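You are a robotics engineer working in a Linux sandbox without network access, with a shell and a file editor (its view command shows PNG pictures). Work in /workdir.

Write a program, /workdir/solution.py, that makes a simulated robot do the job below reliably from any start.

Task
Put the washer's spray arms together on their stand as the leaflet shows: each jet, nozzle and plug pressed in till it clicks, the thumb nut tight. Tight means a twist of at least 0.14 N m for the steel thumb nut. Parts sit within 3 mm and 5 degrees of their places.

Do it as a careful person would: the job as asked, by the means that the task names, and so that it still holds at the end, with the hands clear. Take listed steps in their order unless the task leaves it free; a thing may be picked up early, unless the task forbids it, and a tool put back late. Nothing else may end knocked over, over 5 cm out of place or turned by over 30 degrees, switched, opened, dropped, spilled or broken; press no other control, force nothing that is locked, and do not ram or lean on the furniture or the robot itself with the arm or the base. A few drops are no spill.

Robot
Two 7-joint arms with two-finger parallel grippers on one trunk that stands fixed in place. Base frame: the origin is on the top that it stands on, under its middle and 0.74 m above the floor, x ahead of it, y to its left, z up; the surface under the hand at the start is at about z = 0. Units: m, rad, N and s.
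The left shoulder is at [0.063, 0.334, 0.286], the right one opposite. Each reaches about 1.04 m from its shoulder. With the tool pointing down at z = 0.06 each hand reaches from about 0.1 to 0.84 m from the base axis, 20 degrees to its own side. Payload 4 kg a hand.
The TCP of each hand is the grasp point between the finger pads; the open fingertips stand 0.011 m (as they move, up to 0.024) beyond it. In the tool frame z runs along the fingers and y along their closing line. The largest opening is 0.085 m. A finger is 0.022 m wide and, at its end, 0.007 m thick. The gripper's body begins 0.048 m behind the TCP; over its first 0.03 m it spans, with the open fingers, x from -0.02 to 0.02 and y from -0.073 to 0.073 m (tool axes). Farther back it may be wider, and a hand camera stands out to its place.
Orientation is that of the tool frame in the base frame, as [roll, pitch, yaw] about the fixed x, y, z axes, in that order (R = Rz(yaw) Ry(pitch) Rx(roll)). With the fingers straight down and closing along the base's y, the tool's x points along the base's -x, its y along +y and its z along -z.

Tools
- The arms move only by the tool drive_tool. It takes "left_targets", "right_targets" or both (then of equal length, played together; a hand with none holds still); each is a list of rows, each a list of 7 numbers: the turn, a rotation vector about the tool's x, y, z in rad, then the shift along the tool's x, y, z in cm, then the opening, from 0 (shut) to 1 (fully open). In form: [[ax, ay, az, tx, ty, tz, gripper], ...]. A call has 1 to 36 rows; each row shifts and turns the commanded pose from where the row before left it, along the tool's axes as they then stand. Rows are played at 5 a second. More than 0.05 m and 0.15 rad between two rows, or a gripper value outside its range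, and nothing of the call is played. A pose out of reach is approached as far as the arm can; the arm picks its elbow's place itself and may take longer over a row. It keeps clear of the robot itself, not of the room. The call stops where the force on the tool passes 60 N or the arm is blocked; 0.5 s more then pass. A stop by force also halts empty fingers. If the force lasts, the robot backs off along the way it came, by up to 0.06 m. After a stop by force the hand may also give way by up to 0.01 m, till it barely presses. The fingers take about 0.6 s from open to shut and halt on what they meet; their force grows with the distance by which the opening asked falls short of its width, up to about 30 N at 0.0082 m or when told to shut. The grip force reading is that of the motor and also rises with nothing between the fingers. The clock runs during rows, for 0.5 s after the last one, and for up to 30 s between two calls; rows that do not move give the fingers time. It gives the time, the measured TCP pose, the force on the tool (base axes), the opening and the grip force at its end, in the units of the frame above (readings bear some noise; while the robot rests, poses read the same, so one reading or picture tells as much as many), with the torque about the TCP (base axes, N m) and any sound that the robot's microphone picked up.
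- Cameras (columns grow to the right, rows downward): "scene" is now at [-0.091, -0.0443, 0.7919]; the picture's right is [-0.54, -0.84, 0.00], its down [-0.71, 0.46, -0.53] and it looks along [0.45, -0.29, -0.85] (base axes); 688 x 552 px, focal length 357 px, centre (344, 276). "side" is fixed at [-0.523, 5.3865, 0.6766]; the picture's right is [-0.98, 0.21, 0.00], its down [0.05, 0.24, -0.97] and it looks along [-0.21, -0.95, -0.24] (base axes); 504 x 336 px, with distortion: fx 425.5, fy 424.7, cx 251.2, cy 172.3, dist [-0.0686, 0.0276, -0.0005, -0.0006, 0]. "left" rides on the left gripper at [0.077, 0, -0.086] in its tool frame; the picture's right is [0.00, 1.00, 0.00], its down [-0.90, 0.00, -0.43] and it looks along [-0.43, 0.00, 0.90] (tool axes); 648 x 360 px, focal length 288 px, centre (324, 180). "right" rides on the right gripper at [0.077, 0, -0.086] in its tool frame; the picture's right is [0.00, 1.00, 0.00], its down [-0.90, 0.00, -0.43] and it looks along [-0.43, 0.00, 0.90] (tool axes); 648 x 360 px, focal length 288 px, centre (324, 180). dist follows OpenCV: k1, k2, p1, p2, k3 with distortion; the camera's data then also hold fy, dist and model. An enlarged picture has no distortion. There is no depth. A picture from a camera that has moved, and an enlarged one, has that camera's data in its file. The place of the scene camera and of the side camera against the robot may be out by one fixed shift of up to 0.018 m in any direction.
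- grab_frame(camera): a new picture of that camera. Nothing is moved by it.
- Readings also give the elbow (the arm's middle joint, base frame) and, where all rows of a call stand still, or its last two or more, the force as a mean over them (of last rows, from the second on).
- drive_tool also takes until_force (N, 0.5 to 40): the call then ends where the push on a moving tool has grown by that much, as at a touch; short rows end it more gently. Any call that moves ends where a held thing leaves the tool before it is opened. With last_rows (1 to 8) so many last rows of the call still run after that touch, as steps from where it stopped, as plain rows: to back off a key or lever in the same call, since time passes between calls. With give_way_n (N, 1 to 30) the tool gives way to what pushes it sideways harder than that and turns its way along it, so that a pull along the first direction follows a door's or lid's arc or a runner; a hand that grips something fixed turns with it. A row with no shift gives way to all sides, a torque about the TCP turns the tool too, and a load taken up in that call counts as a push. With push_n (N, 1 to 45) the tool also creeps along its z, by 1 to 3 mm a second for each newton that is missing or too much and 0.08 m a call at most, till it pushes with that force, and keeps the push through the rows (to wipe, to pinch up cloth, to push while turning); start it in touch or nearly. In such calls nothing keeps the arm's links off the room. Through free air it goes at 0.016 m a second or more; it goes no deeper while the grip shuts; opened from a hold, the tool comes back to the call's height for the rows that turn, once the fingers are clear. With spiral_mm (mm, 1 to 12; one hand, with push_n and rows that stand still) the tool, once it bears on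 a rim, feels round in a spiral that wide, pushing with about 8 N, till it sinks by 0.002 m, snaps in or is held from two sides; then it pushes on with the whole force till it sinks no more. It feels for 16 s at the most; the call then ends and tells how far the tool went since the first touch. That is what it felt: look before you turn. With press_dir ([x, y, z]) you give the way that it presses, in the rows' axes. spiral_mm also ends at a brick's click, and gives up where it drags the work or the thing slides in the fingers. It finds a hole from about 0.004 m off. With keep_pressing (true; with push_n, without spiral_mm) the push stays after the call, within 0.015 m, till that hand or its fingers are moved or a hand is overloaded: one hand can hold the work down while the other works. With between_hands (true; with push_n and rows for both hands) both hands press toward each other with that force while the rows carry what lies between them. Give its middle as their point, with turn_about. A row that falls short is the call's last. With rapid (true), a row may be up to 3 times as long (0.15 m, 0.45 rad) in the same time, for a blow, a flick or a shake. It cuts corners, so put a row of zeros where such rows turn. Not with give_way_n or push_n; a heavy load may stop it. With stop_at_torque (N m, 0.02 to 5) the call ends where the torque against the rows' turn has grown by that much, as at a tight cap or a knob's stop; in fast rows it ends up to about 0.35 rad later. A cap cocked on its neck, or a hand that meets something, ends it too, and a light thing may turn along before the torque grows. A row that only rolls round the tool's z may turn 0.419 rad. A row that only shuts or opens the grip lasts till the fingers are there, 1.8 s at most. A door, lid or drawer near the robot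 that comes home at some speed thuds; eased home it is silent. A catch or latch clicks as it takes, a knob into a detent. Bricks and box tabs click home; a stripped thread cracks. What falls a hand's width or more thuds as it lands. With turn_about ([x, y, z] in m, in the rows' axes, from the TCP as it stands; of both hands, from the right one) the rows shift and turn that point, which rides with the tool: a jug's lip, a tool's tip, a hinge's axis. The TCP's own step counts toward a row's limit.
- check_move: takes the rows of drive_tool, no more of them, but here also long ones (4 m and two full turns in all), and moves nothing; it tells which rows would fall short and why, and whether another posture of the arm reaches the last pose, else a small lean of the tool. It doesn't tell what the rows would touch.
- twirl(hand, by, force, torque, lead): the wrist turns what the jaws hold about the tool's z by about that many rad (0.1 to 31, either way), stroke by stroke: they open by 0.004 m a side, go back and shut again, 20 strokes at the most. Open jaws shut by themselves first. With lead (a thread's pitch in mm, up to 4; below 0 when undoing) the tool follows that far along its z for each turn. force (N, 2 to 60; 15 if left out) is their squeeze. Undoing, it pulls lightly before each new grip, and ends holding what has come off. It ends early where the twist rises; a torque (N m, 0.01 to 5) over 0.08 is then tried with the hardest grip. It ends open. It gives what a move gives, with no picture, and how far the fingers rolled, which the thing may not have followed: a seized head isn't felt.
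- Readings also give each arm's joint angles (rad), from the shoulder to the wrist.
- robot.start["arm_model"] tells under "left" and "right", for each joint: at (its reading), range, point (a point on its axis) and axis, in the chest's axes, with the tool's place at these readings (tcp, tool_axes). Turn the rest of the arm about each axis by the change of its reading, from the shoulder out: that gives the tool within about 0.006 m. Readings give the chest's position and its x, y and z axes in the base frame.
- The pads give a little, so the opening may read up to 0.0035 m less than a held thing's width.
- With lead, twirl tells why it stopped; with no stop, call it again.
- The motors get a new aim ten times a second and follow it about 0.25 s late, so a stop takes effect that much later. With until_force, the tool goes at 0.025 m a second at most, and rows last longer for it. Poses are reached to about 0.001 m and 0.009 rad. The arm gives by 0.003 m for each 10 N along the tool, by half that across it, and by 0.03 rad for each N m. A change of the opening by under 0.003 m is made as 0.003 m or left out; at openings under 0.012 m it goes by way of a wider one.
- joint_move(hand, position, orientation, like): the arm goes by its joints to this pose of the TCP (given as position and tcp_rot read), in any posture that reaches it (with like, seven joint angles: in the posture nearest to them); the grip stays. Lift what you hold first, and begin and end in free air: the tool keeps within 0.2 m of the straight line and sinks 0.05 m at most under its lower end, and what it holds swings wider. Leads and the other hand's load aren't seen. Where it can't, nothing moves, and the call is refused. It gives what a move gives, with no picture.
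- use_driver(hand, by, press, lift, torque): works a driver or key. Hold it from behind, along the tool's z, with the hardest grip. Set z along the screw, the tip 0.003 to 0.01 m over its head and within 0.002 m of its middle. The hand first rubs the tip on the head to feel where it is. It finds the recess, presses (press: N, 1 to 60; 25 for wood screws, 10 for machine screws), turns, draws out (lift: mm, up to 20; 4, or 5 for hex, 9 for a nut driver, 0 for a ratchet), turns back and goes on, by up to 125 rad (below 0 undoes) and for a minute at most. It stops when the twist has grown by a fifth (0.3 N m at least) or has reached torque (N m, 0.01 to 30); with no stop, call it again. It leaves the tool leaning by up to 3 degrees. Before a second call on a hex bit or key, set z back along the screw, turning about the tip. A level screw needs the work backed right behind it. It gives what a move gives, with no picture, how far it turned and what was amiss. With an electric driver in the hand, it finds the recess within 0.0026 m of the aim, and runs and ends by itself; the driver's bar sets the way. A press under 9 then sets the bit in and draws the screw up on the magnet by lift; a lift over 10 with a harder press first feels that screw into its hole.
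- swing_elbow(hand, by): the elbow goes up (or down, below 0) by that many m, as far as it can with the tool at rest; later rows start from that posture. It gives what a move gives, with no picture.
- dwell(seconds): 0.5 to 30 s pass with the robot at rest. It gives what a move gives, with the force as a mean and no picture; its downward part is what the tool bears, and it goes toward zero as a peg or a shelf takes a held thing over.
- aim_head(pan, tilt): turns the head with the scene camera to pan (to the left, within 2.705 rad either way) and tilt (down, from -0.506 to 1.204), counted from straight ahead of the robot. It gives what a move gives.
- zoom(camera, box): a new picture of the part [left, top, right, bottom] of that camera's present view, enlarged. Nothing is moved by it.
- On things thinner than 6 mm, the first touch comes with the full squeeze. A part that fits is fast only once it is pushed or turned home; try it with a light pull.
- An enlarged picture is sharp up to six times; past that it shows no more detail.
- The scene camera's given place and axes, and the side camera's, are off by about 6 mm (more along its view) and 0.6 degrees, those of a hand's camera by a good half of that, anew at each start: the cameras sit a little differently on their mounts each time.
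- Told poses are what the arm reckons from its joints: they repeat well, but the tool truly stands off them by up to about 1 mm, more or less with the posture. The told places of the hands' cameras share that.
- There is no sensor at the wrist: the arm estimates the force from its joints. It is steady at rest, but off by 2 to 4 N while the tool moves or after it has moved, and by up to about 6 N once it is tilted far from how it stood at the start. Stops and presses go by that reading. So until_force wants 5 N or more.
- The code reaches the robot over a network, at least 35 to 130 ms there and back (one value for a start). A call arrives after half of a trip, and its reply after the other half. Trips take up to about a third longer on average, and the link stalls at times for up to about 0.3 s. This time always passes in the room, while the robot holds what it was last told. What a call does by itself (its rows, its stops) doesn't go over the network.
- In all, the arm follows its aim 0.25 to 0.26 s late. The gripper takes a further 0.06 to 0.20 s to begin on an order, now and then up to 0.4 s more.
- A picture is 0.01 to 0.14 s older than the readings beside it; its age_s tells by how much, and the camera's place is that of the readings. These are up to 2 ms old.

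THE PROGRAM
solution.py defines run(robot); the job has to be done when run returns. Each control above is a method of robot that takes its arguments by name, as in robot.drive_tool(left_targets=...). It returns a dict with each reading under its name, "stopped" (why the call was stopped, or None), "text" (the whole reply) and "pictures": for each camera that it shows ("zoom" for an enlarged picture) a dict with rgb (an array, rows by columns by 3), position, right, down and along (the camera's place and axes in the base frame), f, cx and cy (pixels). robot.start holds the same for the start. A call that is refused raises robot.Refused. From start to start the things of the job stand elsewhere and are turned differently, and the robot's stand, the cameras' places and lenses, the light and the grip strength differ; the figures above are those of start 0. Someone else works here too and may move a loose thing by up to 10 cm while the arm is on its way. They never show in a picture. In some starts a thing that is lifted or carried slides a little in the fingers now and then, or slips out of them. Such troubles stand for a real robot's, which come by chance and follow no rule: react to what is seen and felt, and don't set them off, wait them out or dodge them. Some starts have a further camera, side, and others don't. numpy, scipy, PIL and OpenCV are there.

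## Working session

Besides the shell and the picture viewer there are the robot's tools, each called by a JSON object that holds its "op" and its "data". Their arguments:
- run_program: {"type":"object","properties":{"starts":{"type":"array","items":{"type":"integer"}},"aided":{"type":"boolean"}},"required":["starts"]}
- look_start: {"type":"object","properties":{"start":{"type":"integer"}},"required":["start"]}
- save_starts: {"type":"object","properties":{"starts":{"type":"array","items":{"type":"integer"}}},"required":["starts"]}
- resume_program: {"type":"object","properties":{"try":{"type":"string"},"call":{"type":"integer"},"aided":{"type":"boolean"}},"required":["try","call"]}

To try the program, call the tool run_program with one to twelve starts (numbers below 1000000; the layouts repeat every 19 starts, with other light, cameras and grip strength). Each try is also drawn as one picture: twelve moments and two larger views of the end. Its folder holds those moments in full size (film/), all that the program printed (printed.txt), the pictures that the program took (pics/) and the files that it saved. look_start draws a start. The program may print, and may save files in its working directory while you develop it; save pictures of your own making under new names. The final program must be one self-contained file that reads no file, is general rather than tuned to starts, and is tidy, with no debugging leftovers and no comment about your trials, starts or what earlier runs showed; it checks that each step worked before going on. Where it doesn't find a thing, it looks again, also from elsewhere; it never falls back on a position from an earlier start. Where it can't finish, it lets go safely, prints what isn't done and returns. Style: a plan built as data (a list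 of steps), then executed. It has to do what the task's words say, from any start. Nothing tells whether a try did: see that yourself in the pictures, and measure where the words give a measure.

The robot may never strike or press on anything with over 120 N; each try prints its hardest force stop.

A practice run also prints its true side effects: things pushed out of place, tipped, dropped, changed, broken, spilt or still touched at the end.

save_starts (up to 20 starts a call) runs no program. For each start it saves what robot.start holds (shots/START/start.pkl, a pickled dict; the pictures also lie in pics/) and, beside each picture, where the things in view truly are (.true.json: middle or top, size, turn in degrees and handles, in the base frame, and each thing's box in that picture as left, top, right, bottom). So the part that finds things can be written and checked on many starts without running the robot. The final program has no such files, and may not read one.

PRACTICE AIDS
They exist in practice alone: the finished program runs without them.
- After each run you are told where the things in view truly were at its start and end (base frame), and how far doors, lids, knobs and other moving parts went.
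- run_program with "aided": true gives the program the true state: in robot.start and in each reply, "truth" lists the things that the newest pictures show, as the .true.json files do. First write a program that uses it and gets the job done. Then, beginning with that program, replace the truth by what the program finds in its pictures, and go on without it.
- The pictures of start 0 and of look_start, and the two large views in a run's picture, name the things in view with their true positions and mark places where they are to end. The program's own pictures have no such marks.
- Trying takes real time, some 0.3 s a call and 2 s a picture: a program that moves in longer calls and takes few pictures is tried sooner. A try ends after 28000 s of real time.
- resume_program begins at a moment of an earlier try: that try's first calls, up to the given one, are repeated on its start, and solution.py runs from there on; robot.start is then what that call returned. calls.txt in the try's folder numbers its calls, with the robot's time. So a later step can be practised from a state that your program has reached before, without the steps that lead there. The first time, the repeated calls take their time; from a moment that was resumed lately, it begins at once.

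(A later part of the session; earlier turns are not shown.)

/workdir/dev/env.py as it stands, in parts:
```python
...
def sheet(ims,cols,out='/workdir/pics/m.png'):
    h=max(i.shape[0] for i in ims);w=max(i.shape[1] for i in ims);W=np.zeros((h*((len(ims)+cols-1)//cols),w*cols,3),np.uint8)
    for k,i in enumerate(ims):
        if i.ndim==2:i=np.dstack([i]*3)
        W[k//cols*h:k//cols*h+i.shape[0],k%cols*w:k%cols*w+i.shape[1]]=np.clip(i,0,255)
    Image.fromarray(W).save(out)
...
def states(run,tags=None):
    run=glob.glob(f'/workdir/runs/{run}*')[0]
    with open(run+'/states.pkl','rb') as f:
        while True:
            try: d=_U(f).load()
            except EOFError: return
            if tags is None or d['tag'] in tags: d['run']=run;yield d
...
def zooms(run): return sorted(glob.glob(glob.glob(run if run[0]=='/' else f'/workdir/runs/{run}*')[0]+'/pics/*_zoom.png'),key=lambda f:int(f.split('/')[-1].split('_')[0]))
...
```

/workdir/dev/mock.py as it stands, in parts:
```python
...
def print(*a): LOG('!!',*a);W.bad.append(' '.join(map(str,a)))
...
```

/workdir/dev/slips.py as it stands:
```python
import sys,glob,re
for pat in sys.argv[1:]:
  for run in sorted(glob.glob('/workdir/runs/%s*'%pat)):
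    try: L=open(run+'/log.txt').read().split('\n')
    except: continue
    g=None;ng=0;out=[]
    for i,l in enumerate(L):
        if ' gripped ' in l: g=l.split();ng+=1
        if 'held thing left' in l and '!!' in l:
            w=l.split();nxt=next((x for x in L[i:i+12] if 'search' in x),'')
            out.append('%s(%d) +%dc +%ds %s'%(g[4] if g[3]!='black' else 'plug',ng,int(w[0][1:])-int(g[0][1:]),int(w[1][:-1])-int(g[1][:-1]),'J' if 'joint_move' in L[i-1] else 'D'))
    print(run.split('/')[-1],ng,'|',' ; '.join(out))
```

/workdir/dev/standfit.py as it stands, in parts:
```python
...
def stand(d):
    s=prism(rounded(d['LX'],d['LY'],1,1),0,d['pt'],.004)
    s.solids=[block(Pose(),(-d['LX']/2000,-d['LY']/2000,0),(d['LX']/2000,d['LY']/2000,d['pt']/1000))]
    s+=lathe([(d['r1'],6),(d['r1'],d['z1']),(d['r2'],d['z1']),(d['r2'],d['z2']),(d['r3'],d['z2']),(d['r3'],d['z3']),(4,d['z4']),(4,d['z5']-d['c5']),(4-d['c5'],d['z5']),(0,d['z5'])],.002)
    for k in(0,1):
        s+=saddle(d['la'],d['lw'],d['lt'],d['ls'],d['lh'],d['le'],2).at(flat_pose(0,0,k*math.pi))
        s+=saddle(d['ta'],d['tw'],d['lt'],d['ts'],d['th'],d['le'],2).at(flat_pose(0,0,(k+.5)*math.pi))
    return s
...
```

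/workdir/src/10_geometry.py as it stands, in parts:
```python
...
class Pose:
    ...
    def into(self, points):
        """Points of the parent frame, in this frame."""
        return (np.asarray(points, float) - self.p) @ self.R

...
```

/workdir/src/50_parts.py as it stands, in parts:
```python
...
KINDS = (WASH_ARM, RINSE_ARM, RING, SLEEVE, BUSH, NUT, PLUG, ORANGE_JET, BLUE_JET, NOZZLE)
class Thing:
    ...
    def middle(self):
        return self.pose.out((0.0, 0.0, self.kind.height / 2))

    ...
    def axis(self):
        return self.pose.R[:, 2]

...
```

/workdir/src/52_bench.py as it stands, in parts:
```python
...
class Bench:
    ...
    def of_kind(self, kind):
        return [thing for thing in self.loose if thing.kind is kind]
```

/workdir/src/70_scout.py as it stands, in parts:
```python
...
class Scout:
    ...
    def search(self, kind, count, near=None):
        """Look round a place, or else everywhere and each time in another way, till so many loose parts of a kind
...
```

View /workdir/runs/050_start38/film.png

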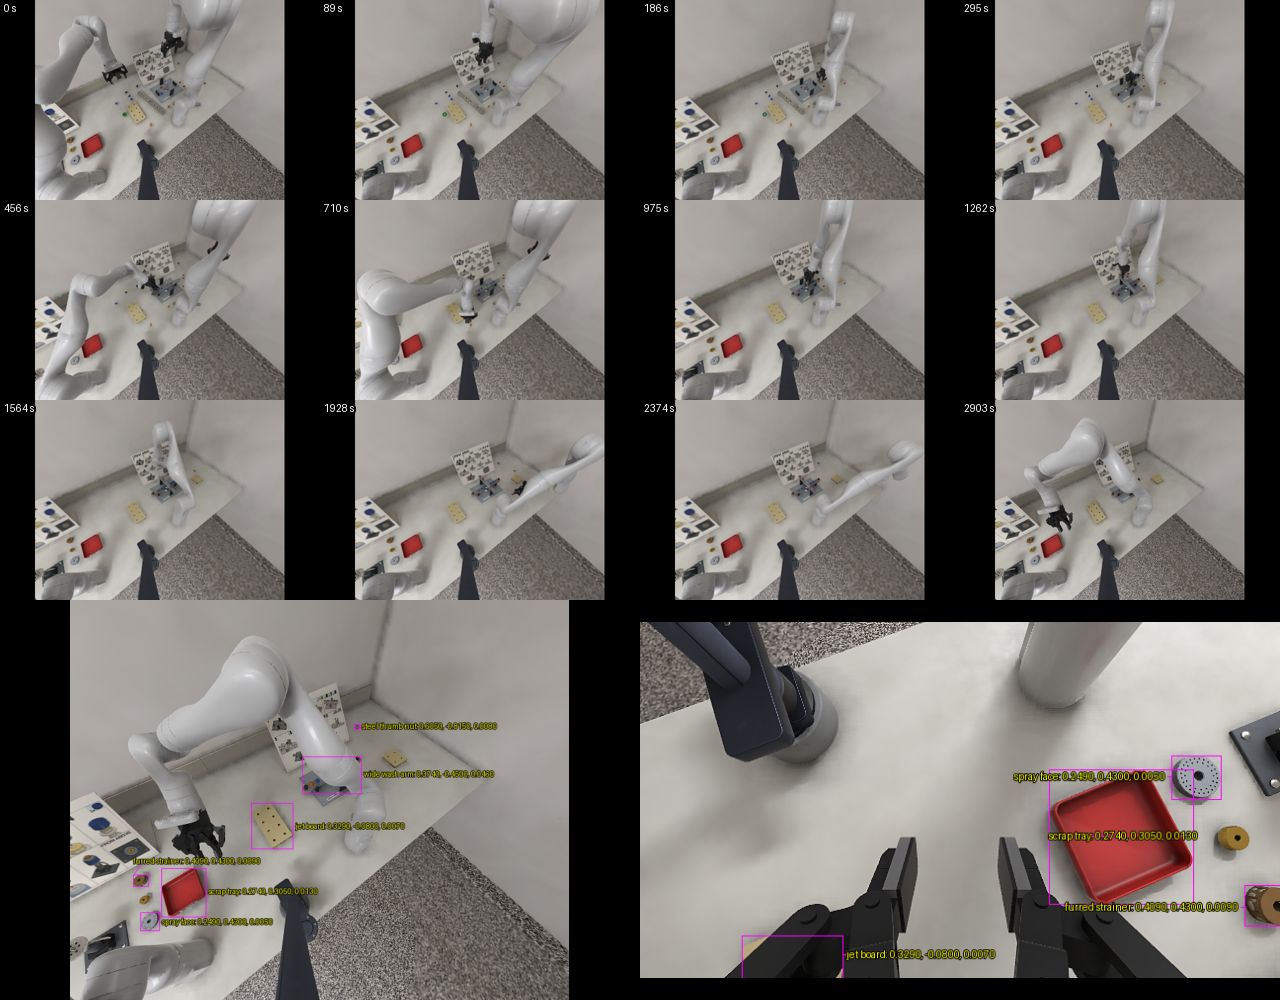

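```bash
cd /workdir && cat > /tmp/c.py <<'E'
exec(open('dev/env.py').read())
ims=[]
for run,pics in (('050_start38',(160,161,162,164)),('050_start42',(113,116,117,118))):
    z=zooms(run)
    for p in pics: ims.append(np.array(Image.open(z[p]))*1.3)
sheet(ims,2)
E
python3 /tmp/c.py
```

```text
(no output)
```

View /workdir/pics/m.png

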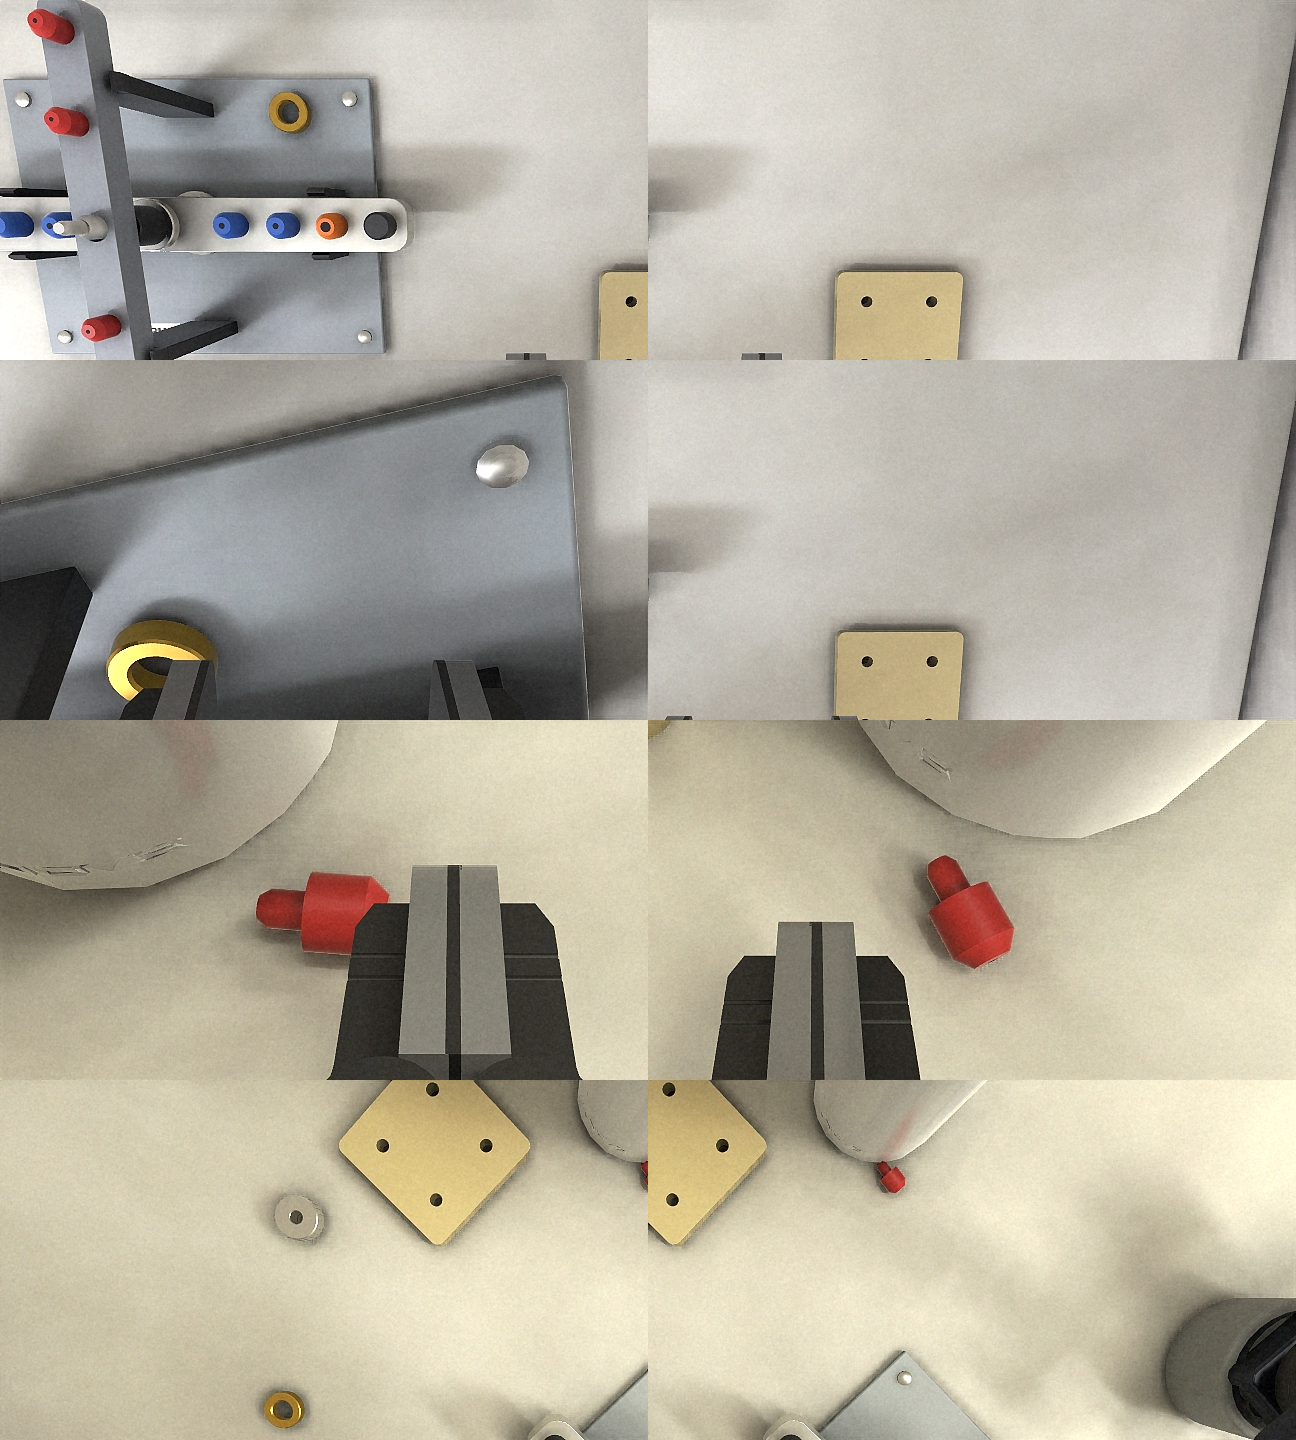

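```bash
cd /workdir && cat dev/cover.py; cat src/40_robot_model.py src/30_solids.py; nproc; python3 dev/slips.py 050 | cut -c1-200
```

```text
# python3 dev/cover.py seed mode seconds : can a stray round the stand / at the leaflet's foot be got out?
exec(open('/workdir/dev/env.py').read())
seed,mode,T=int(sys.argv[1]),sys.argv[2],float(sys.argv[3]);rng=np.random.default_rng(seed);t0=time.time()
def case(k):
    rng=np.random.default_rng(k);L=int(rng.integers(19));f=fit_of(L);b=f.bench;seats=list(f.seats.values())
    n=int(rng.choice([i for i,s in enumerate(seats) if s.kind.form!='bar']));seat=seats[n];kind=seat.kind;b.fitted=seats[:n]
    for s in seats[:n+1]: b.loose.remove(b.of_kind(s.kind)[0]) if b.of_kind(s.kind) else 0
    for a in f.arms: a.aim,a.drift=a.home,np.zeros(3)
    leaf=b.stand*b.leaflet;S=Solids([s._replace(margin=0.) for s in b.solids()+[a.foot for a in f.arms]])
    for _ in range(999):
        lying=kind.form=='peg' or kind is SLEEVE and rng.random()<.7
        q=leaf.out((-rng.uniform(0.004,.022),rng.uniform(-.2,.2),0)) if mode=='leaf' else b.stand.out((rng.uniform(-.13,.13),rng.uniform(-.19,.19),0))
        t=Thing(kind,resting(kind,q,heading(rng.uniform(0,7)),0) if lying else flat_pose(*q[:2]))
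        t=Thing(kind,t.pose.raised(b.level_under(Thing(kind,t.pose.raised(.01)))))
        c=S.clearance(t.points+.0008*UP)
        if c>0 and (mode!='leaf' or Solids([s._replace(margin=0.) for s in moved(LEAFLET.solids,leaf)]).clearance(t.points)<.003): break
    b.loose.append(t);return L,f,seat,t
if __name__=='__main__':
  k=seed*1000
  while time.time()-t0<T:
    k+=1;L,f,seat,t=case(k);P=f.planner();t1=time.time()
    r='pick' if P.best(P.picks(t)) else 'tight' if P.best(P.picks(t,tight_grasps)) else 'sweep' if P.freeing_sweep(t) else 'NONE'
    print(k,r,'L',L,t.kind.name,len(f.bench.fitted),np.round(f.bench.stand.into(t.middle)*1000),'ax %.0f'%math.degrees(math.atan2(t.axis[1],t.axis[0])) if t.is_lying else '','%.0fs'%(time.time()-t1),flush=True)
# ---------------------------------------------------------------- the robot's shape and kinematics

WIDEST = 0.085
PAD_HALF_WIDTH, PAD_THICKNESS, PAD_LENGTH = 0.011, 0.007, 0.0375
LINK_RADII = (0.056, 0.052, 0.048)
JOINT_STIFFNESS = np.array([1100.0] * 4 + [500.0] * 3)
TOOL_GIVE = np.diag([0.00015, 0.00015, 0.0003])


def fingertip(opening):
    """How far the fingertips stand beyond the TCP."""
    return math.sqrt(0.05715 ** 2 - (opening / 2 - 0.0057) ** 2) - 0.0328


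def finger_solids(opening):
    tip, inner, tool = fingertip(opening), opening / 2, Pose()
    solids = []
    for side in (1, -1):
        solids += [block(tool, (-PAD_HALF_WIDTH, side * inner, tip - PAD_LENGTH),
                         (PAD_HALF_WIDTH, side * (inner + PAD_THICKNESS), tip)),
                   block(tool, (-0.0085, side * (inner + PAD_THICKNESS), tip - PAD_LENGTH),
                         (0.0085, side * (inner + 0.0135), tip - 0.0065))]
    return solids


def palm_solids(opening):
    """The heel of the hand, its palm and the finger links, in the tool's frame."""
    tip, inner, tool = fingertip(opening), opening / 2, Pose()
    solids = [block(tool, (-0.019, -0.02, -0.062), (0.019, 0.02, -0.046)),
              block(tool, (-0.019, -0.04, -0.1), (0.019, 0.04, -0.062))]
    for side in (1, -1):
        hinge, knee = (0.0, side * (inner + 0.008), tip - 0.043), (0.0, side * (inner + 0.025), tip - 0.052)
        knuckle = (0.0, side * (0.057 + 0.11 * opening), -0.062 - 0.25 * opening)
        for a, b, half_width in ((hinge, knee, 0.0135), (knee, knuckle, 0.0135),
                                 (knuckle, (0.0, side * 0.03, -0.088), 0.008),
                                 (hinge, (0.0, side * 0.0127, -0.083), 0.0195)):
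            length = np.linalg.norm(np.subtract(b, a))
            along = unit(np.subtract(b, a))
            frame = Pose(a, np.column_stack([(1.0, 0.0, 0.0), np.cross(along, (1.0, 0.0, 0.0)), along]))
            solids.append(block(frame, (-half_width, -0.006, -0.005), (half_width, 0.006, length + 0.005)))
    return solids


def wrist_solids():
    """The gripper's body, and the cameras and the box that stand out from it, in the tool's frame."""
    tool = Pose()
    return [drum(tool, 0.039, -0.2, -0.098),
            block(tool, (-0.056, -0.019, -0.118), (-0.031, 0.019, -0.08)),
            block(CAMERA_MOUNT, (-0.015, -0.014, -0.027), (0.015, 0.014, -0.001)),
            rod((0.037, 0.0, -0.118), (0.07, 0.0, -0.103), 0.007),
            block(tool, (0.036, -0.046, -0.166), (0.081, 0.046, -0.134))]


@functools.lru_cache(maxsize=None)
def hand_balls(opening_mm):
    """The hand as clusters of (points, radius) in the tool's frame: fingers, heel, palm and wrist."""
    opening = opening_mm / 1000
    heel, *palm = palm_solids(opening)
    return [(np.vstack([surface(solid, spacing) for solid in solids]), radius)
            for solids, spacing, radius in ((finger_solids(opening), 0.0075, 0.0), ([heel], 0.007, 0.002),
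                                            (palm, 0.014, 0.002), (wrist_solids(), 0.018, 0.004))]


class Chain:
    """The kinematics of one arm."""

    def __init__(self, model, chest):
        self.axes = unit(model["axis"]) @ chest.R.T
        self.points = chest.out(model["point"])
        self.zero = np.array(model["at"])
        self.limits = np.array(model["range"])
        self.tool = chest * Pose(model["tcp"], Rotation.from_matrix(np.transpose(model["tool_axes"])).as_matrix())
        self.sense = np.sign(self.axes[0, 2])
        self.shoulder = np.array([*self.points[0, :2], self.points[1, 2]])
        self.upper, self.fore, self.hand = np.linalg.norm(
            np.diff([self.points[1], self.points[3], self.points[5], self.tool.p], axis=0), axis=1)

    def forward(self, joints):
        """The tool's pose, the elbow and the wrist."""
        R, shift, points = np.eye(3), np.zeros(3), []
        for axis, point, angle in zip(self.axes, self.points, joints - self.zero):
            points.append(shift + R @ point)
            R = R @ turn(axis * angle)
            shift = points[-1] - R @ point
        return Pose(shift, R) * self.tool, points[3], points[5]

    def posture(self, pose):
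        """The joints that give a pose with the elbow as high as it goes; None if the pose is out of reach."""
        x, y, z = pose.p - self.hand * pose.R[:, 2] - self.shoulder
        cosine = (x * x + y * y + z * z - self.upper ** 2 - self.fore ** 2) / (2 * self.upper * self.fore)
        if abs(cosine) >= 1:
            return None
        bend, bearing = math.acos(cosine), math.atan2(y, x)
        pitch = math.atan2(math.hypot(x, y), z) - math.atan2(self.fore * math.sin(bend), self.upper + self.fore * cosine)
        wrist = (about_z(bearing) @ about_y(pitch + bend)).T @ pose.R * (-1, -1, 1)
        twist, roll = math.atan2(wrist[1, 2], wrist[0, 2]), math.atan2(wrist[2, 1], -wrist[2, 0])
        wrist_bend = math.atan2(math.hypot(wrist[0, 2], wrist[1, 2]), wrist[2, 2])
        return np.array([self.sense * bearing, pitch, 0.0, bend, -self.sense * twist, wrist_bend, -self.sense * roll])

    def slack(self, joints):
        """How far a posture is from the joints' ends, from a stretched elbow or wrist and from having the wrist
        over or behind the shoulder, in rad."""
        if joints is None:
            return -1.0
        outreach = self.upper * math.sin(joints[1]) + self.fore * math.sin(joints[1] + joints[3])
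        return min(*(self.limits[:, 1] - np.abs(joints)), joints[3] - 0.25, joints[5] - 0.3,
                   5 * (outreach - 0.14), 2.2 - abs(joints[0]))

    def give(self, joints, point):
        """How far a point of the tool yields to a force, as a matrix in m for each N."""
        tool = self.forward(joints)[0]
        levers = 1000 * np.array([self.forward(joints + step)[0].out(point) - tool.out(point) for step in np.eye(7) / 1000])
        return levers.T @ (levers / JOINT_STIFFNESS[:, None]) + tool.R @ TOOL_GIVE @ tool.R.T

    def links(self, joints):
        """The tool's pose; and upper arm, forearm and wrist as (from, to, radius)."""
        tool, elbow, wrist = self.forward(joints)
        return tool, list(zip((self.shoulder, elbow, wrist), (elbow, wrist, tool.out((0.0, 0.0, -0.2))), LINK_RADII))


def link_balls(links):
    steps = np.linspace(0.0, 1.0, 9)[:, None]
    return (np.vstack([a + steps * (b - a) for a, b, _ in links]),
            np.repeat([radius for _, _, radius in links], len(steps)))


def yaw_and_lean(pose):
    return math.atan2(pose.R[0, 1], -pose.R[1, 1]), math.atan2(pose.R[2, 0], -pose.R[2, 2])


def straight(start, goal, step=0.045, angle=0.14):
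    """Poses along the straight way to a goal."""
    shift, rotation = goal.p - start.p, turn_of(start.R.T @ goal.R)
    count = max(1, math.ceil(np.linalg.norm(shift) / step), math.ceil(np.linalg.norm(rotation) / angle))
    return [Pose(start.p + shift * k / count, start.R @ turn(rotation * k / count)) for k in range(1, count + 1)]


# ---------------------------------------------------------------- solids

Solid = namedtuple("Solid", "pose half is_round margin")


def block(frame, low, high, margin=0.0):
    """A box between two corners of a frame."""
    low, high = np.array(low, float), np.array(high, float)
    return Solid(Pose(frame.out((low + high) / 2), frame.R), np.abs(high - low) / 2, False, margin)


def drum(frame, radius, bottom, top, margin=0.0):
    """A cylinder round a frame's z."""
    centre = frame.out((0.0, 0.0, (bottom + top) / 2))
    return Solid(Pose(centre, frame.R), np.array([radius, radius, (top - bottom) / 2]), True, margin)


def rod(a, b, radius, margin=0.0):
    a, b = np.array(a, float), np.array(b, float)
    return drum(axis_pose(a, b - a), radius, 0.0, np.linalg.norm(b - a), margin)


def moved(solids, frame, margin=0.0):
    return [solid._replace(pose=frame * solid.pose, margin=solid.margin + margin) for solid in solids]


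def corners(solid):
    """Points whose convex hull is the solid."""
    if solid.is_round:
        rim = [(math.cos(a), math.sin(a)) for a in np.arange(16) * math.pi / 8]
    else:
        rim = list(itertools.product((-1, 1), repeat=2))
    return solid.pose.out(np.array([(x, y, z) for x, y in rim for z in (-1, 1)]) * solid.half)


def lowest(solid):
    """The height of a solid's lowest point."""
    x, y, z = np.abs(solid.pose.R[2]) * solid.half
    return solid.pose.p[2] - z - (math.hypot(x, y) if solid.is_round else x + y)


def surface(solid, spacing):
    """Points spread over the surface of a solid."""
    ticks = [np.linspace(-h, h, max(2, math.ceil(2 * h / spacing) + 1)) for h in solid.half]
    if solid.is_round:
        radius = solid.half[0]
        angles = np.linspace(0, 2 * math.pi, max(8, math.ceil(2 * math.pi * radius / spacing)), endpoint=False)
        points = [(radius * math.cos(a), radius * math.sin(a), z) for a in angles for z in ticks[2]]
        points += [(0.0, 0.0, ticks[2][0]), (0.0, 0.0, ticks[2][-1])]
    else:
        points = np.stack(np.meshgrid(*ticks), -1).reshape(-1, 3)
        points = points[np.isclose(np.abs(points), solid.half).any(1)]
    return solid.pose.out(points)


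class Solids:
    """A set of solids, to measure distances to and to test lines of sight against."""

    def __init__(self, solids):
        self.members = list(solids)
        self.origins = np.array([s.pose.p for s in solids]).reshape(-1, 3)
        self.axes = np.array([s.pose.R for s in solids]).reshape(-1, 3, 3)
        self.halves = np.array([s.half for s in solids]).reshape(-1, 3)
        self.is_round = np.array([s.is_round for s in solids], bool)
        self.margins = np.array([s.margin for s in solids])

    def distances(self, points, which=slice(None)):
        """Solids by points: the distance between them, less the solid's margin."""
        local = (points[None] - self.origins[which, None]) @ self.axes[which]
        over = np.abs(local) - self.halves[which, None]
        is_round = self.is_round[which]
        radial = np.hypot(local[is_round, :, 0], local[is_round, :, 1]) - self.halves[which][is_round, :1]
        over[is_round, :, 0], over[is_round, :, 1] = radial, -1.0
        outside = np.maximum(over, 0.0)
        depth = np.minimum(np.maximum(np.maximum(over[..., 0], over[..., 1]), over[..., 2]), 0.0)
        return np.sqrt(np.einsum("ijk,ijk->ij", outside, outside)) + depth - self.margins[which, None]

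    def clearance(self, points, radii=0.0, enough=0.03):
        """The least gap between balls and the solids; no more than `enough` is told."""
        middle = (points.min(0) + points.max(0)) / 2
        reach = (np.linalg.norm(points - middle, axis=1) + radii).max()
        near = self.distances(middle[None])[:, 0] < reach + enough
        return min(enough, (self.distances(points, near) - radii).min()) if near.any() else enough

    def hide(self, eye, points, grow=0.0):
        """Which of the points cannot be seen from `eye`."""
        rays = np.reshape(points, (-1, 3)) - eye
        hidden = np.zeros(len(rays), bool)
        offsets, sizes = self.origins - eye, np.linalg.norm(self.halves, axis=1) + abs(grow)
        shares = np.clip(offsets @ rays.T / np.sum(rays * rays, 1), 0.0, 1.0)
        misses = np.sum(offsets * offsets, 1)[:, None] - shares * (2 * offsets @ rays.T - shares * np.sum(rays * rays, 1))
        for index in np.flatnonzero((misses < sizes[:, None] ** 2).any(1)):
            axes, half = self.axes[index], self.halves[index] + grow
            start, ray = -offsets[index] @ axes, rays @ axes + 1e-12
            first, second = (-half - start) / ray, (half - start) / ray
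            enter, leave = np.minimum(first, second), np.maximum(first, second)
            if self.is_round[index]:
                a, b = ray[:, 0] ** 2 + ray[:, 1] ** 2, ray[:, :2] @ start[:2]
                square = b * b - a * (start[:2] @ start[:2] - half[0] ** 2)
                root = np.sign(square) * np.sqrt(np.abs(square))
                enter[:, :2], leave[:, :2] = ((-b - root) / a)[:, None], ((-b + root) / a)[:, None]
            enter = np.maximum(np.maximum(enter[:, 0], enter[:, 1]), np.maximum(enter[:, 2], 0.0))
            hidden |= enter < np.minimum(np.minimum(leave[:, 0], leave[:, 1]), np.minimum(leave[:, 2], 1.0))
        return hidden.reshape(np.shape(points)[:-1])
2
050_start31 28 | 
050_start32 37 | nozzle(32) +3c +8s J
050_start33 32 | ring(2) +2c +2s J ; jet(5) +53c +55s D ; plug(15) +2c +4s J ; nozzle(22) +3c +8s J
050_start34 26 | 
050_start35 24 | 
050_start36 27 | 
050_start37 33 | jet(6) +1c +2s J ; plug(17) +2c +6s J
050_start38 35 | nozzle(29) +2c +5s J ; bush(35) +1c +2s J
050_start39 32 | jet(6) +2c +10s J ; nozzle(23) +2c +12s J
050_start40 25 | jet(6) +2c +8s J
050_start41 28 | nozzle(18) +2c +10s J
050_start42 29 | nozzle(3) +1c +3s J ; nozzle(23) +2c +11s J ; nozzle(27) +2c +9s J
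```

```bash
cd /workdir && sed -i 's/a.aim,a.drift=a.home,np.zeros(3)/a.pose=a.home/' dev/cover.py && cat dev/near.py | head -30; cat dev/drop.py; cat dev/exp.py; (python3 dev/cover.py 1 stand 240 > /tmp/cov1.txt & python3 dev/cover.py 2 stand 240 > /tmp/cov2.txt; wait); cat /tmp/cov1.txt /tmp/cov2.txt | awk '{print $2}' | sort | uniq -c; grep -h NONE /tmp/cov1.txt /tmp/cov2.txt
```

```text
def _near(job):
    f, b = job.fitter, job.fitter.bench
    def d(t): return min(np.linalg.norm(t.points[:, :2], axis=1).min() - .12, *(np.linalg.norm(t.points[:, :2] - (.06, y), axis=1).min() - .09 for y in (.33, -.33)))
    for t in [t for t in b.loose if d(t) < 0 and t.kind.form != 'bar']:
        seat = next(s for s in job.seats.values() if s.kind is t.kind); job.seat = seat
        LOG('NEAR', t.kind.name, t.middle * 1000); berths = f.planner().berths(seat, t.middle)
        for _ in range(3):
            try:
                f.recover(seat)
                near = lambda: [o for o in b.of_kind(t.kind) if np.linalg.norm(o.middle - t.middle) < .11 and d(o) < .05]
                f.lay_down(f.fetch(lambda: f.planner().way_out(near(), berths), 'it'), berths); break
            except Setback as e: print(e)
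PLAN = PLAN[:2] + [Step('near', _near)]
# development harness: lets parts fall on the way, to practise the recovery
import random, sys
class _D: doom = None; rng = random.Random(); drops = {}
DROP_P = {'peg': (0.5, 0.3, 0.1), 'washer': (0.9, 0.6, 0.2), 'bar': (0.9, 0.6, 0.2)}
def _doom(r, t, f, m):
    k = m.thing.kind; n = _D.drops.get((k.name, len(f.bench.fitted)), 0); _D.key = (k.name, len(f.bench.fitted))
    _D.doom = _D.rng.uniform(0.5, 11) if n < 3 and _D.rng.random() < DROP_P[k.form][n] else None
wrap_(Fitter, 'grip', _doom)
_call = Arm.call
def _let_fall(a):
    _D.doom = None; _D.drops[_D.key] = _D.drops.get(_D.key, 0) + 1
    w = min(1.0, (a.width + 0.009) / WIDEST)
    reply = _call(a, 'drive_tool', **{a.side + '_targets': [[0, 0, 0, 0, 0, 0, w]] * 3})
    reply = _call(a, 'drive_tool', **{a.side + '_targets': [[0, 0, 0, 0, 0, 0, 0]]})
    LOG('DROP', a.held.kind.name, 'at', a.bench.stand.into((a.measured() * a.held.pose).p) * 1000)
    return dict(reply, stopped='the held thing left the tool')
def _drop_call(a, control, **k):
    if a.held and _D.doom is not None and control == 'joint_move':
        like = np.array(k['like']); T = np.abs(like - a.joints).max() / 0.4 + 0.7
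        if _D.doom < T:
            q = a.joints + _D.doom / T * (like - a.joints); p = a.chain.forward(q)[0]
            try: _call(a, control, hand=a.side, position=p.p.tolist(), like=q.tolist(), orientation=Rotation.from_matrix(p.R).as_euler('xyz').tolist())
            except Refusal: pass
            return _let_fall(a)
        _D.doom -= T
    elif a.held and _D.doom is not None and control == 'check_move':
        if _D.doom < 2.5: _let_fall(a); a.resume(); raise Setback('the held thing left the tool')
        _D.doom = None
    return _call(a, control, **k)
Arm.call = _drop_call
def _after_search(r, t, s, kind, count=1, near=None):
    b = s.bench
    LOG(' searched', 'FOUND' if len(b.of_kind(kind)) >= count else 'MISSED', ['m%.2f %s el%.0f' % (x.merit, b.stand.into(x.middle) * 1000, math.degrees(math.asin(x.axis[2]))) for x in b.of_kind(kind)[-1:]])
wrap_(Scout, 'search', _after_search)
PLAN[:] = [s._replace(attempts=7, is_needed=s.arguments[0].kind.form != 'peg') if s.action is Job.fit else s for s in PLAN]
FULL_SEARCHES = 9
_print = print
def print(*a):
    LOG('!!', *a)
    if not any(x in str(a[0]) for x in ('left the tool', 'has slipped')): builtins.print('#%d' % _G.n, *a)
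LIMIT = 4500
# experiment: repeated grasps with pictures
def _grip(self, move):
    arm = move.arm
    short = arm.feel(move.pose, TOUCH)
    v = arm.look_at(move.thing.points, 0.015); dump('before', view=bare(v), arm=arm, thing=move.thing)
    f0 = arm.force
    arm.set_grip(0.0)
    LOG('CLOSED', move.thing.kind.name, arm.side, pose_txt(move.pose), 'w %.1f' % (1000 * arm.width), 'ff', arm.reading('finger_force'), 'dF', arm.force - f0, 'off', (arm.measured().p - move.pose.p) * 1000, 'pic', _G.pic, true_of(move.thing.kind, centre(move.thing.kind, move.thing.pose)))
    v = arm.look_at(move.thing.points, 0.015); dump('after', view=bare(v), arm=arm, thing=move.thing)
    arm.set_grip(move.opening)
    # touch the table
    p0 = arm.pose
    for sunk, load in arm.bear_down(np.zeros(3), lambda g, l: np.zeros(3), 0.0):
        if load > 6 or sunk > 0.008: break
    arm.slide(p0); arm.slide(move.hover)
    arm.travel(arm.home)
Fitter.grip = _grip
def _exp(job, kind, n):
    f = job.fitter; seat = next(s for s in job.seats.values() if s.kind is kind)
    for k in range(n):
        things = f.bench.of_kind(kind)
        def choose():
            P = f.planner(); P.arms = [a for a in P.arms if a.side == 'right']
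            return P.best(m for t in f.bench.of_kind(kind) for m in P.picks(t, fitting_grasps) if kind is not BUSH or abs(yaw_and_lean(m.pose)[1] + .27) < .01)
        try: f.fetch(choose, kind.name)
        except Setback as e: print(e)
PLAN[2:] = [Step('exp', _exp, (BUSH, 5), 1), Step('exp', _exp, (NOZZLE, 5), 1)]
LAST_STEP = Step('none', lambda job: None)
      9 NONE
     37 pick
      8 tight
1006 NONE L 9 orange jet 6 [ 26. -77.  14.] ax 95 67s
1015 NONE L 10 orange jet 6 [28. 54. 14.] ax 37 60s
1016 NONE L 12 blue jet 4 [-15. -56.  14.] ax -127 47s
1028 NONE L 11 red nozzle 15 [-30.  67.  13.] ax 73 58s
2001 NONE L 0 orange jet 7 [-18. -62.  14.] ax 40 36s
2006 NONE L 2 red nozzle 15 [ 15. -75.  13.] ax 144 54s
2010 NONE L 14 blue jet 4 [ 22. -68.  14.] ax 97 42s
2019 NONE L 5 blue jet 3 [-15. -61.  14.] ax 29 40s
2020 NONE L 0 black end plug 8 [-43. 145.   9.] ax -152 31s
```

```bash
cd /workdir && for r in runs/0{38,39,40,41,42,43,44,45,46,47,48,49,50}_*; do s=$(grep -c 'has slipped' $r/log.txt); d=$(grep -c ' DROP ' $r/log.txt); ok=$(grep -c 'are put together' $r/log.txt); echo "$(basename $r) slips=$s drops=$d ok=$ok $( [ $ok = 0 ] && grep '!!' $r/log.txt | tail -1 | cut -c1-110)"; done | awk '{ if ($4=="ok=0" || $3!="drops=0") print; split($2,a,"="); n+=a[2]; t++; if ($4=="ok=1") k++ } END {print n, t, k}'
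```

```text
038_start3 slips=0 drops=0 ok=0 #936 3001s !! Not done: fit the blue jet; fit the blue jet; fit the orange jet; fit the orange jet; fit the bl
038_start4 slips=0 drops=0 ok=0 #260 860s !! Not done: fit the bearing ring; fit the wash arm; fit the blue jet; fit the blue jet; fit the blu
038_start5 slips=1 drops=0 ok=0 #1198 2295s !! Not done: fit the red nozzle; fit the brass bush; fit the thumb nut
038_start6 slips=2 drops=0 ok=0 #1201 1938s !! Not done: fit the thumb nut
039_start10 slips=0 drops=0 ok=0 #53 189s !! counts [1, 1, 1, 1, 1, 1, 2, 2, 4, 4] 2
039_start11 slips=0 drops=0 ok=0 #54 181s !! counts [1, 1, 1, 1, 1, 1, 2, 2, 4, 4] 2
039_start12 slips=0 drops=0 ok=0 #27 75s !! counts [1, 1, 1, 1, 1, 1, 2, 2, 4, 4] 2
039_start13 slips=0 drops=0 ok=0 #25 93s !! counts [1, 1, 1, 1, 1, 1, 2, 2, 4, 4] 2
039_start14 slips=0 drops=0 ok=0 #26 89s !! counts [1, 1, 1, 1, 1, 1, 2, 2, 4, 4] 2
039_start15 slips=0 drops=0 ok=0 #24 81s !! counts [1, 1, 1, 1, 1, 1, 2, 2, 4, 4] 2
039_start16 slips=0 drops=0 ok=0 #28 104s !! counts [1, 1, 1, 1, 1, 1, 2, 2, 4, 4] 2
039_start17 slips=0 drops=0 ok=0 #25 78s !! counts [1, 1, 1, 1, 1, 1, 2, 2, 4, 4] 2
039_start18 slips=0 drops=0 ok=0 #24 81s !! counts [1, 1, 1, 1, 1, 1, 2, 2, 4, 4] 2
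039_start7 slips=0 drops=0 ok=0 #24 73s !! counts [1, 1, 1, 1, 1, 1, 2, 2, 4, 4] 2
039_start8 slips=0 drops=0 ok=0 #32 100s !! counts [1, 1, 1, 1, 1, 1, 2, 2, 4, 4] 2
039_start9 slips=0 drops=0 ok=0 #33 119s !! counts [1, 1, 1, 1, 1, 1, 2, 2, 4, 4] 2
041_start11 slips=1 drops=0 ok=0 #1100 1852s !! Not done: fit the red nozzle; fit the brass bush; fit the thumb nut
041_start12 slips=3 drops=0 ok=0 #1213 2312s !! Not done: fit the brass bush; fit the thumb nut
041_start17 slips=0 drops=0 ok=0 #1171 1917s !! Not done: fit the red nozzle; fit the brass bush; fit the thumb nut
041_start4 slips=3 drops=0 ok=0 #1304 2340s !! Not done: fit the red nozzle; fit the brass bush; fit the thumb nut
041_start5 slips=2 drops=0 ok=0 #776 1411s !! fit the rinse arm: the rinse arm does not show in its place
041_start6 slips=3 drops=0 ok=0 #1062 1592s !! the red nozzle has slipped from the fingers
041_start7 slips=1 drops=0 ok=0 #825 1415s !! Not done: fit the red nozzle; fit the red nozzle; fit the red nozzle; fit the red nozzle; fit th
041_start8 slips=2 drops=0 ok=0 #1093 1637s !! Not done: fit the red nozzle; fit the brass bush; fit the thumb nut
041_start9 slips=1 drops=0 ok=0 #683 1491s !! Not done: fit the orange jet; fit the black end plug; fit the black end plug; fit the spacer sle
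043_start20 slips=0 drops=0 ok=0 #25 31s !! Not done: find the stand; find the parts; keep the spacer sleeve within reach; keep the brass bush 
043_start21 slips=1 drops=0 ok=0 #590 1121s !! Not done: fit the black end plug; fit the spacer sleeve; fit the rinse arm; fit the red nozzle; 
043_start22 slips=1 drops=0 ok=0 #1199 1948s !! Not done: fit the red nozzle; fit the red nozzle; fit the red nozzle; fit the red nozzle; fit t
043_start27 slips=0 drops=0 ok=0 #216 803s !! Not done: fit the bearing ring; fit the wash arm; fit the blue jet; fit the blue jet; fit the blu
043_start29 slips=0 drops=0 ok=0 #949 2027s !! Not done: fit the rinse arm; fit the red nozzle; fit the red nozzle; fit the red nozzle; fit the
044_* slips= drops= ok= 
045_* slips= drops= ok= 
046_* slips= drops= ok= 
047_start1015 slips=0 drops=0 ok=0 #12 17s !! Not done: find the stand; find the parts; keep the spacer sleeve within reach; keep the brass bush 
047_start1025 slips=0 drops=0 ok=0 #12 15s !! Not done: find the stand; find the parts; keep the spacer sleeve within reach; keep the brass bush 
047_start1041 slips=0 drops=0 ok=0 #12 17s !! Not done: find the stand; find the parts; keep the spacer sleeve within reach; keep the brass bush 
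047_start20 slips=0 drops=0 ok=0 #12 15s !! Not done: find the stand; find the parts; keep the spacer sleeve within reach; keep the brass bush 
048_start1015 slips=0 drops=0 ok=0 
048_start1025 slips=0 drops=0 ok=0 
048_start1041 slips=0 drops=0 ok=0 
048_start1049 slips=0 drops=0 ok=0 
048_start20 slips=0 drops=0 ok=0 
049_start1015 slips=1 drops=1 ok=0 #372 1401s !! Not done: fit the wash arm; fit the blue jet; fit the blue jet; fit the blue jet; fit the blue j
049_start1025 slips=10 drops=10 ok=0 #1567 3455s !! fit the brass bush: there is no way to take the brass bush
049_start1041 slips=10 drops=8 ok=0 #1156 2881s !! fit the black end plug: no black end plug is to be seen
049_start20 slips=20 drops=15 ok=1 
050_start38 slips=2 drops=0 ok=0 #1601 2903s !! fit the brass bush: there is no way to take the brass bush
050_start42 slips=3 drops=0 ok=0 #1227 2485s !! fit the red nozzle: there is no way to take the red nozzle
90 82 35
grep: runs/044_*/log.txt: No such file or directory
grep: runs/044_*/log.txt: No such file or directory
grep: runs/044_*/log.txt: No such file or directory
bash: [: =: unary operator expected
grep: runs/045_*/log.txt: No such file or directory
grep: runs/045_*/log.txt: No such file or directory
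grep: runs/045_*/log.txt: No such file or directory
bash: [: =: unary operator expected
grep: runs/046_*/log.txt: No such file or directory
grep: runs/046_*/log.txt: No such file or directory
grep: runs/046_*/log.txt: No such file or directory
bash: [: =: unary operator expected
```

```bash
cd /workdir && cat > dev/landed.py <<'E'
exec(open('/workdir/dev/env.py').read())
import re as _re
for run in sorted(glob.glob('/workdir/runs/0*')):
    name=run.split('/')[-1]
    if not any(name.startswith(p) for p in sys.argv[1:]): continue
    try: L=open(run+'/log.txt').read().split('\n')
    except OSError: continue
    ev=[(int(l.split()[0][1:]),_re.search('the (.*) has slipped',l)[1]) for l in L if 'has slipped' in l]
    if not ev: continue
    try: D=[(d['n'],d['bench']) for d in states(name,('survey',))]
    except Exception as e: print(name,'unreadable');continue
    for n,kn in ev:
        K=next(k for k in KINDS if k.name==kn);after=[(m,b) for m,b in D if m>n]
        if not after: print(name,n,kn,'no look');continue
        known=[t.middle for t in after[0][1].of_kind(K)];out='NOT FOUND'
        for m,b in after[:14]:
            new=[t for t in b.of_kind(K) if all(np.linalg.norm(t.middle-k)>.015 for k in known)]
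            if new:
                t=new[0];out='%s base %s el %.0f fitted %d after %d'%(np.round(b.stand.into(t.middle)*1000),np.round(t.middle[:2]*1000),math.degrees(math.asin(np.clip(t.axis[2],-1,1))),len(b.fitted),m-n);break
        print(name,n,kn.split()[-1],out)
E
python3 dev/landed.py 038 041 043 049 050 | cut -c1-110
```

```text
038_start1 1119 nut [ 131. -146.    8.] base [ 507. -296.] el 90 fitted 17 after 3
038_start2 51 jet [ 13. 172.   8.] base [388.  21.] el -0 fitted 0 after 3
038_start2 441 jet [ 75. -39.  14.] base [ 449. -190.] el 0 fitted 7 after 3
038_start2 930 nozzle [ 70. 214.   7.] base [444.  62.] el -0 fitted 14 after 3
038_start5 715 arm [  8. 173.   8.] base [382.  22.] el 90 fitted 11 after 3
038_start6 384 jet [  4. 114.  60.] base [ 377. -337.] el -0 fitted 6 after 3
038_start6 764 nozzle [-101. -108.   13.] base [ 273. -560.] el 0 fitted 13 after 7
041_start11 444 jet [-324.  119.    8.] base [ 52. 119.] el 0 fitted 7 after 3
041_start12 707 arm [-140. -466.    8.] base [ 184. -568.] el 90 fitted 11 after 3
041_start12 916 nozzle [ -39. -155.    7.] base [ 285. -256.] el 0 fitted 15 after 3
041_start12 1014 bush [ 135. -130.    4.] base [ 459. -232.] el 90 fitted 16 after 3
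041_start14 1025 nozzle [ 137. -162.    7.] base [ 512. -512.] el -0 fitted 14 after 3
041_start14 1057 nozzle [  50. -179.    7.] base [ 424. -529.] el 0 fitted 14 after 3
041_start3 1090 thumb nut no look
041_start4 1135 nozzle [-163.   70.    7.] base [111.  21.] el -0 fitted 15 after 8
041_start4 1194 nozzle [-209. -119.    7.] base [  65. -168.] el -0 fitted 15 after 3
041_start4 1300 nozzle [-130.   87.    7.] base [144.  38.] el 0 fitted 15 after 3
041_start5 327 jet NOT FOUND
041_start5 757 arm NOT FOUND
041_start6 809 nozzle [  64. -157.    7.] base [ 438. -609.] el 0 fitted 13 after 16
041_start6 934 nozzle [146. 245.   7.] base [ 521. -207.] el -0 fitted 14 after 28
041_start6 1062 nozzle [ 55. -74.  13.] base [ 429. -525.] el -0 fitted 14 after 3
041_start7 171 arm [121. 157.   9.] base [447.  58.] el 90 fitted 1 after 3
041_start8 178 jet [130. -73.   8.] base [502. -73.] el -0 fitted 3 after 13
041_start8 281 jet [-66. 230.   8.] base [307. 231.] el 0 fitted 4 after 3
041_start9 165 jet [ -4. 206.   8.] base [369. 358.] el 0 fitted 3 after 3
043_start21 553 plug [ -72. -179.    9.] base [ 301. -331.] el -0 fitted 9 after 10
043_start22 168 jet [222. 255.   8.] base [597.   4.] el 0 fitted 3 after 3
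043_start28 164 jet [ 29. 120.  14.] base [404. 272.] el 0 fitted 3 after 3
043_start28 314 jet [ -25. -269.    8.] base [ 349. -117.] el -0 fitted 5 after 3
043_start28 398 jet [-48. 184.   8.] base [327. 335.] el -0 fitted 6 after 7
049_start1015 75 arm [-232.   -3.   18.] base [142.  -3.] el 80 fitted 1 after 6
049_start1025 68 ring [ -6. 157.   5.] base [369. 108.] el 90 fitted 0 after 3
049_start1025 113 arm [-146.  228.    9.] base [229. 179.] el 90 fitted 1 after 3
049_start1025 208 jet [ 90. 174.   8.] base [465. 124.] el -0 fitted 3 after 3
049_start1025 370 jet [-143.  287.    7.] base [232. 237.] el -90 fitted 5 after 6
049_start1025 390 jet [-157.  321.    8.] base [219. 272.] el -0 fitted 5 after 3
049_start1025 641 plug [ 84. 505.   9.] base [459. 456.] el -0 fitted 8 after 30
049_start1025 668 plug [ 84. 505.   9.] base [459. 456.] el -0 fitted 8 after 3
049_start1025 1015 plug [-137.  236.    9.] base [238. 187.] el 0 fitted 9 after 3
049_start1025 1218 nozzle [ 139. -240.    7.] base [ 514. -289.] el 0 fitted 13 after 3
049_start1025 1387 bush [64. 44. 18.] base [439.  -5.] el 1 fitted 15 after 6
049_start1041 48 jet [-72. -35.  14.] base [302. -87.] el 0 fitted 0 after 3
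049_start1041 105 ring [116. 230.  16.] base [491. 177.] el -0 fitted 0 after 10
049_start1041 156 ring NOT FOUND
049_start1041 200 jet [145.  92.   8.] base [519.  39.] el 0 fitted 3 after 76
049_start1041 273 jet [145.  92.   8.] base [519.  39.] el 0 fitted 3 after 3
049_start1041 291 jet [147.  54.   8.] base [521.   1.] el -0 fitted 3 after 7
049_start1041 939 plug [-13. 160.  61.] base [362. 108.] el -0 fitted 7 after 13
049_start1041 1025 plug [ 86. 176.   9.] base [460. 124.] el -0 fitted 8 after 3
049_start1041 1039 plug [ 84. 210.   7.] base [459. 158.] el -90 fitted 8 after 3
049_start1041 1056 plug NOT FOUND
049_start20 139 arm [-82. 259.   9.] base [292. 108.] el 90 fitted 1 after 3
049_start20 181 jet [15. 69. 60.] base [389. -82.] el -0 fitted 2 after 3
049_start20 215 jet [165. 299.   7.] base [539. 148.] el -77 fitted 2 after 6
049_start20 333 jet [-115.  230.    8.] base [259.  79.] el -0 fitted 3 after 3
049_start20 365 jet [-108.  178.    8.] base [266.  27.] el -0 fitted 3 after 3
049_start20 382 jet [-171.  224.   10.] base [203.  73.] el -75 fitted 3 after 3
049_start20 421 jet [-84.  53.  14.] base [290. -98.] el -0 fitted 3 after 3
049_start20 509 jet [117. 188.   8.] base [491.  37.] el 0 fitted 4 after 3
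049_start20 579 jet [-192.  376.    8.] base [182. 225.] el 0 fitted 5 after 3
049_start20 763 jet [-312.   41.    8.] base [  62. -110.] el 0 fitted 7 after 10
049_start20 787 jet [-193.   57.    8.] base [181. -94.] el -0 fitted 7 after 7
049_start20 897 plug [ 90. 200.   9.] base [464.  49.] el 0 fitted 8 after 32
049_start20 941 plug [-40. 156.   8.] base [334.   5.] el -47 fitted 8 after 13
049_start20 1017 plug [  4. 204.   7.] base [378.  53.] el -90 fitted 8 after 3
049_start20 1113 plug [-177.  184.    9.] base [197.  33.] el 0 fitted 9 after 7
049_start20 1130 plug [-164.  160.    9.] base [210.  10.] el 0 fitted 9 after 3
049_start20 1314 nozzle [-112.  -96.    7.] base [ 262. -247.] el -0 fitted 13 after 12
049_start20 1436 nozzle [  64. -189.    7.] base [ 438. -340.] el -0 fitted 14 after 3
049_start20 1528 nozzle [-276. -396.    7.] base [  99. -547.] el -0 fitted 15 after 7
049_start20 1660 thumb nut no look
050_start32 1135 nozzle [-225. -109.    7.] base [ 150. -358.] el -0 fitted 15 after 7
050_start33 86 ring [133. 347.   5.] base [508.  -2.] el 90 fitted 0 after 3
050_start33 202 jet [-176.  377.    8.] base [199.  27.] el -0 fitted 3 after 3
050_start33 569 plug [118. 245.   9.] base [ 494. -104.] el 0 fitted 8 after 3
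050_start33 808 nozzle [135.   3.   7.] base [ 511. -345.] el -90 fitted 12 after 3
050_start37 181 jet [ 62. 211.   7.] base [436. 161.] el -90 fitted 3 after 3
050_start37 551 plug [150.  72.   9.] base [523.  22.] el -0 fitted 8 after 9
050_start38 1089 nozzle [ -38. -293.    7.] base [ 337. -743.] el 0 fitted 14 after 3
050_start38 1374 bush [ 80. -78.  10.] base [ 455. -528.] el 90 fitted 16 after 3
050_start39 215 jet [-111. -194.    8.] base [ 263. -344.] el -0 fitted 3 after 6
050_start39 791 nozzle [ 145. -204.    7.] base [ 519. -354.] el 0 fitted 12 after 3
050_start40 234 jet [-410.  323.    8.] base [-35. 172.] el -0 fitted 5 after 64
050_start41 696 nozzle [-74. -85.  13.] base [ 303. -336.] el 0 fitted 12 after 3
050_start42 86 nozzle [-320. -117.    7.] base [ -45. -168.] el 0 fitted 0 after 8
050_start42 794 nozzle [-164. -229.    7.] base [ 111. -280.] el 0 fitted 13 after 9
050_start42 897 nozzle [ 48. -90.  13.] base [ 323. -141.] el 0 fitted 14 after 3
```

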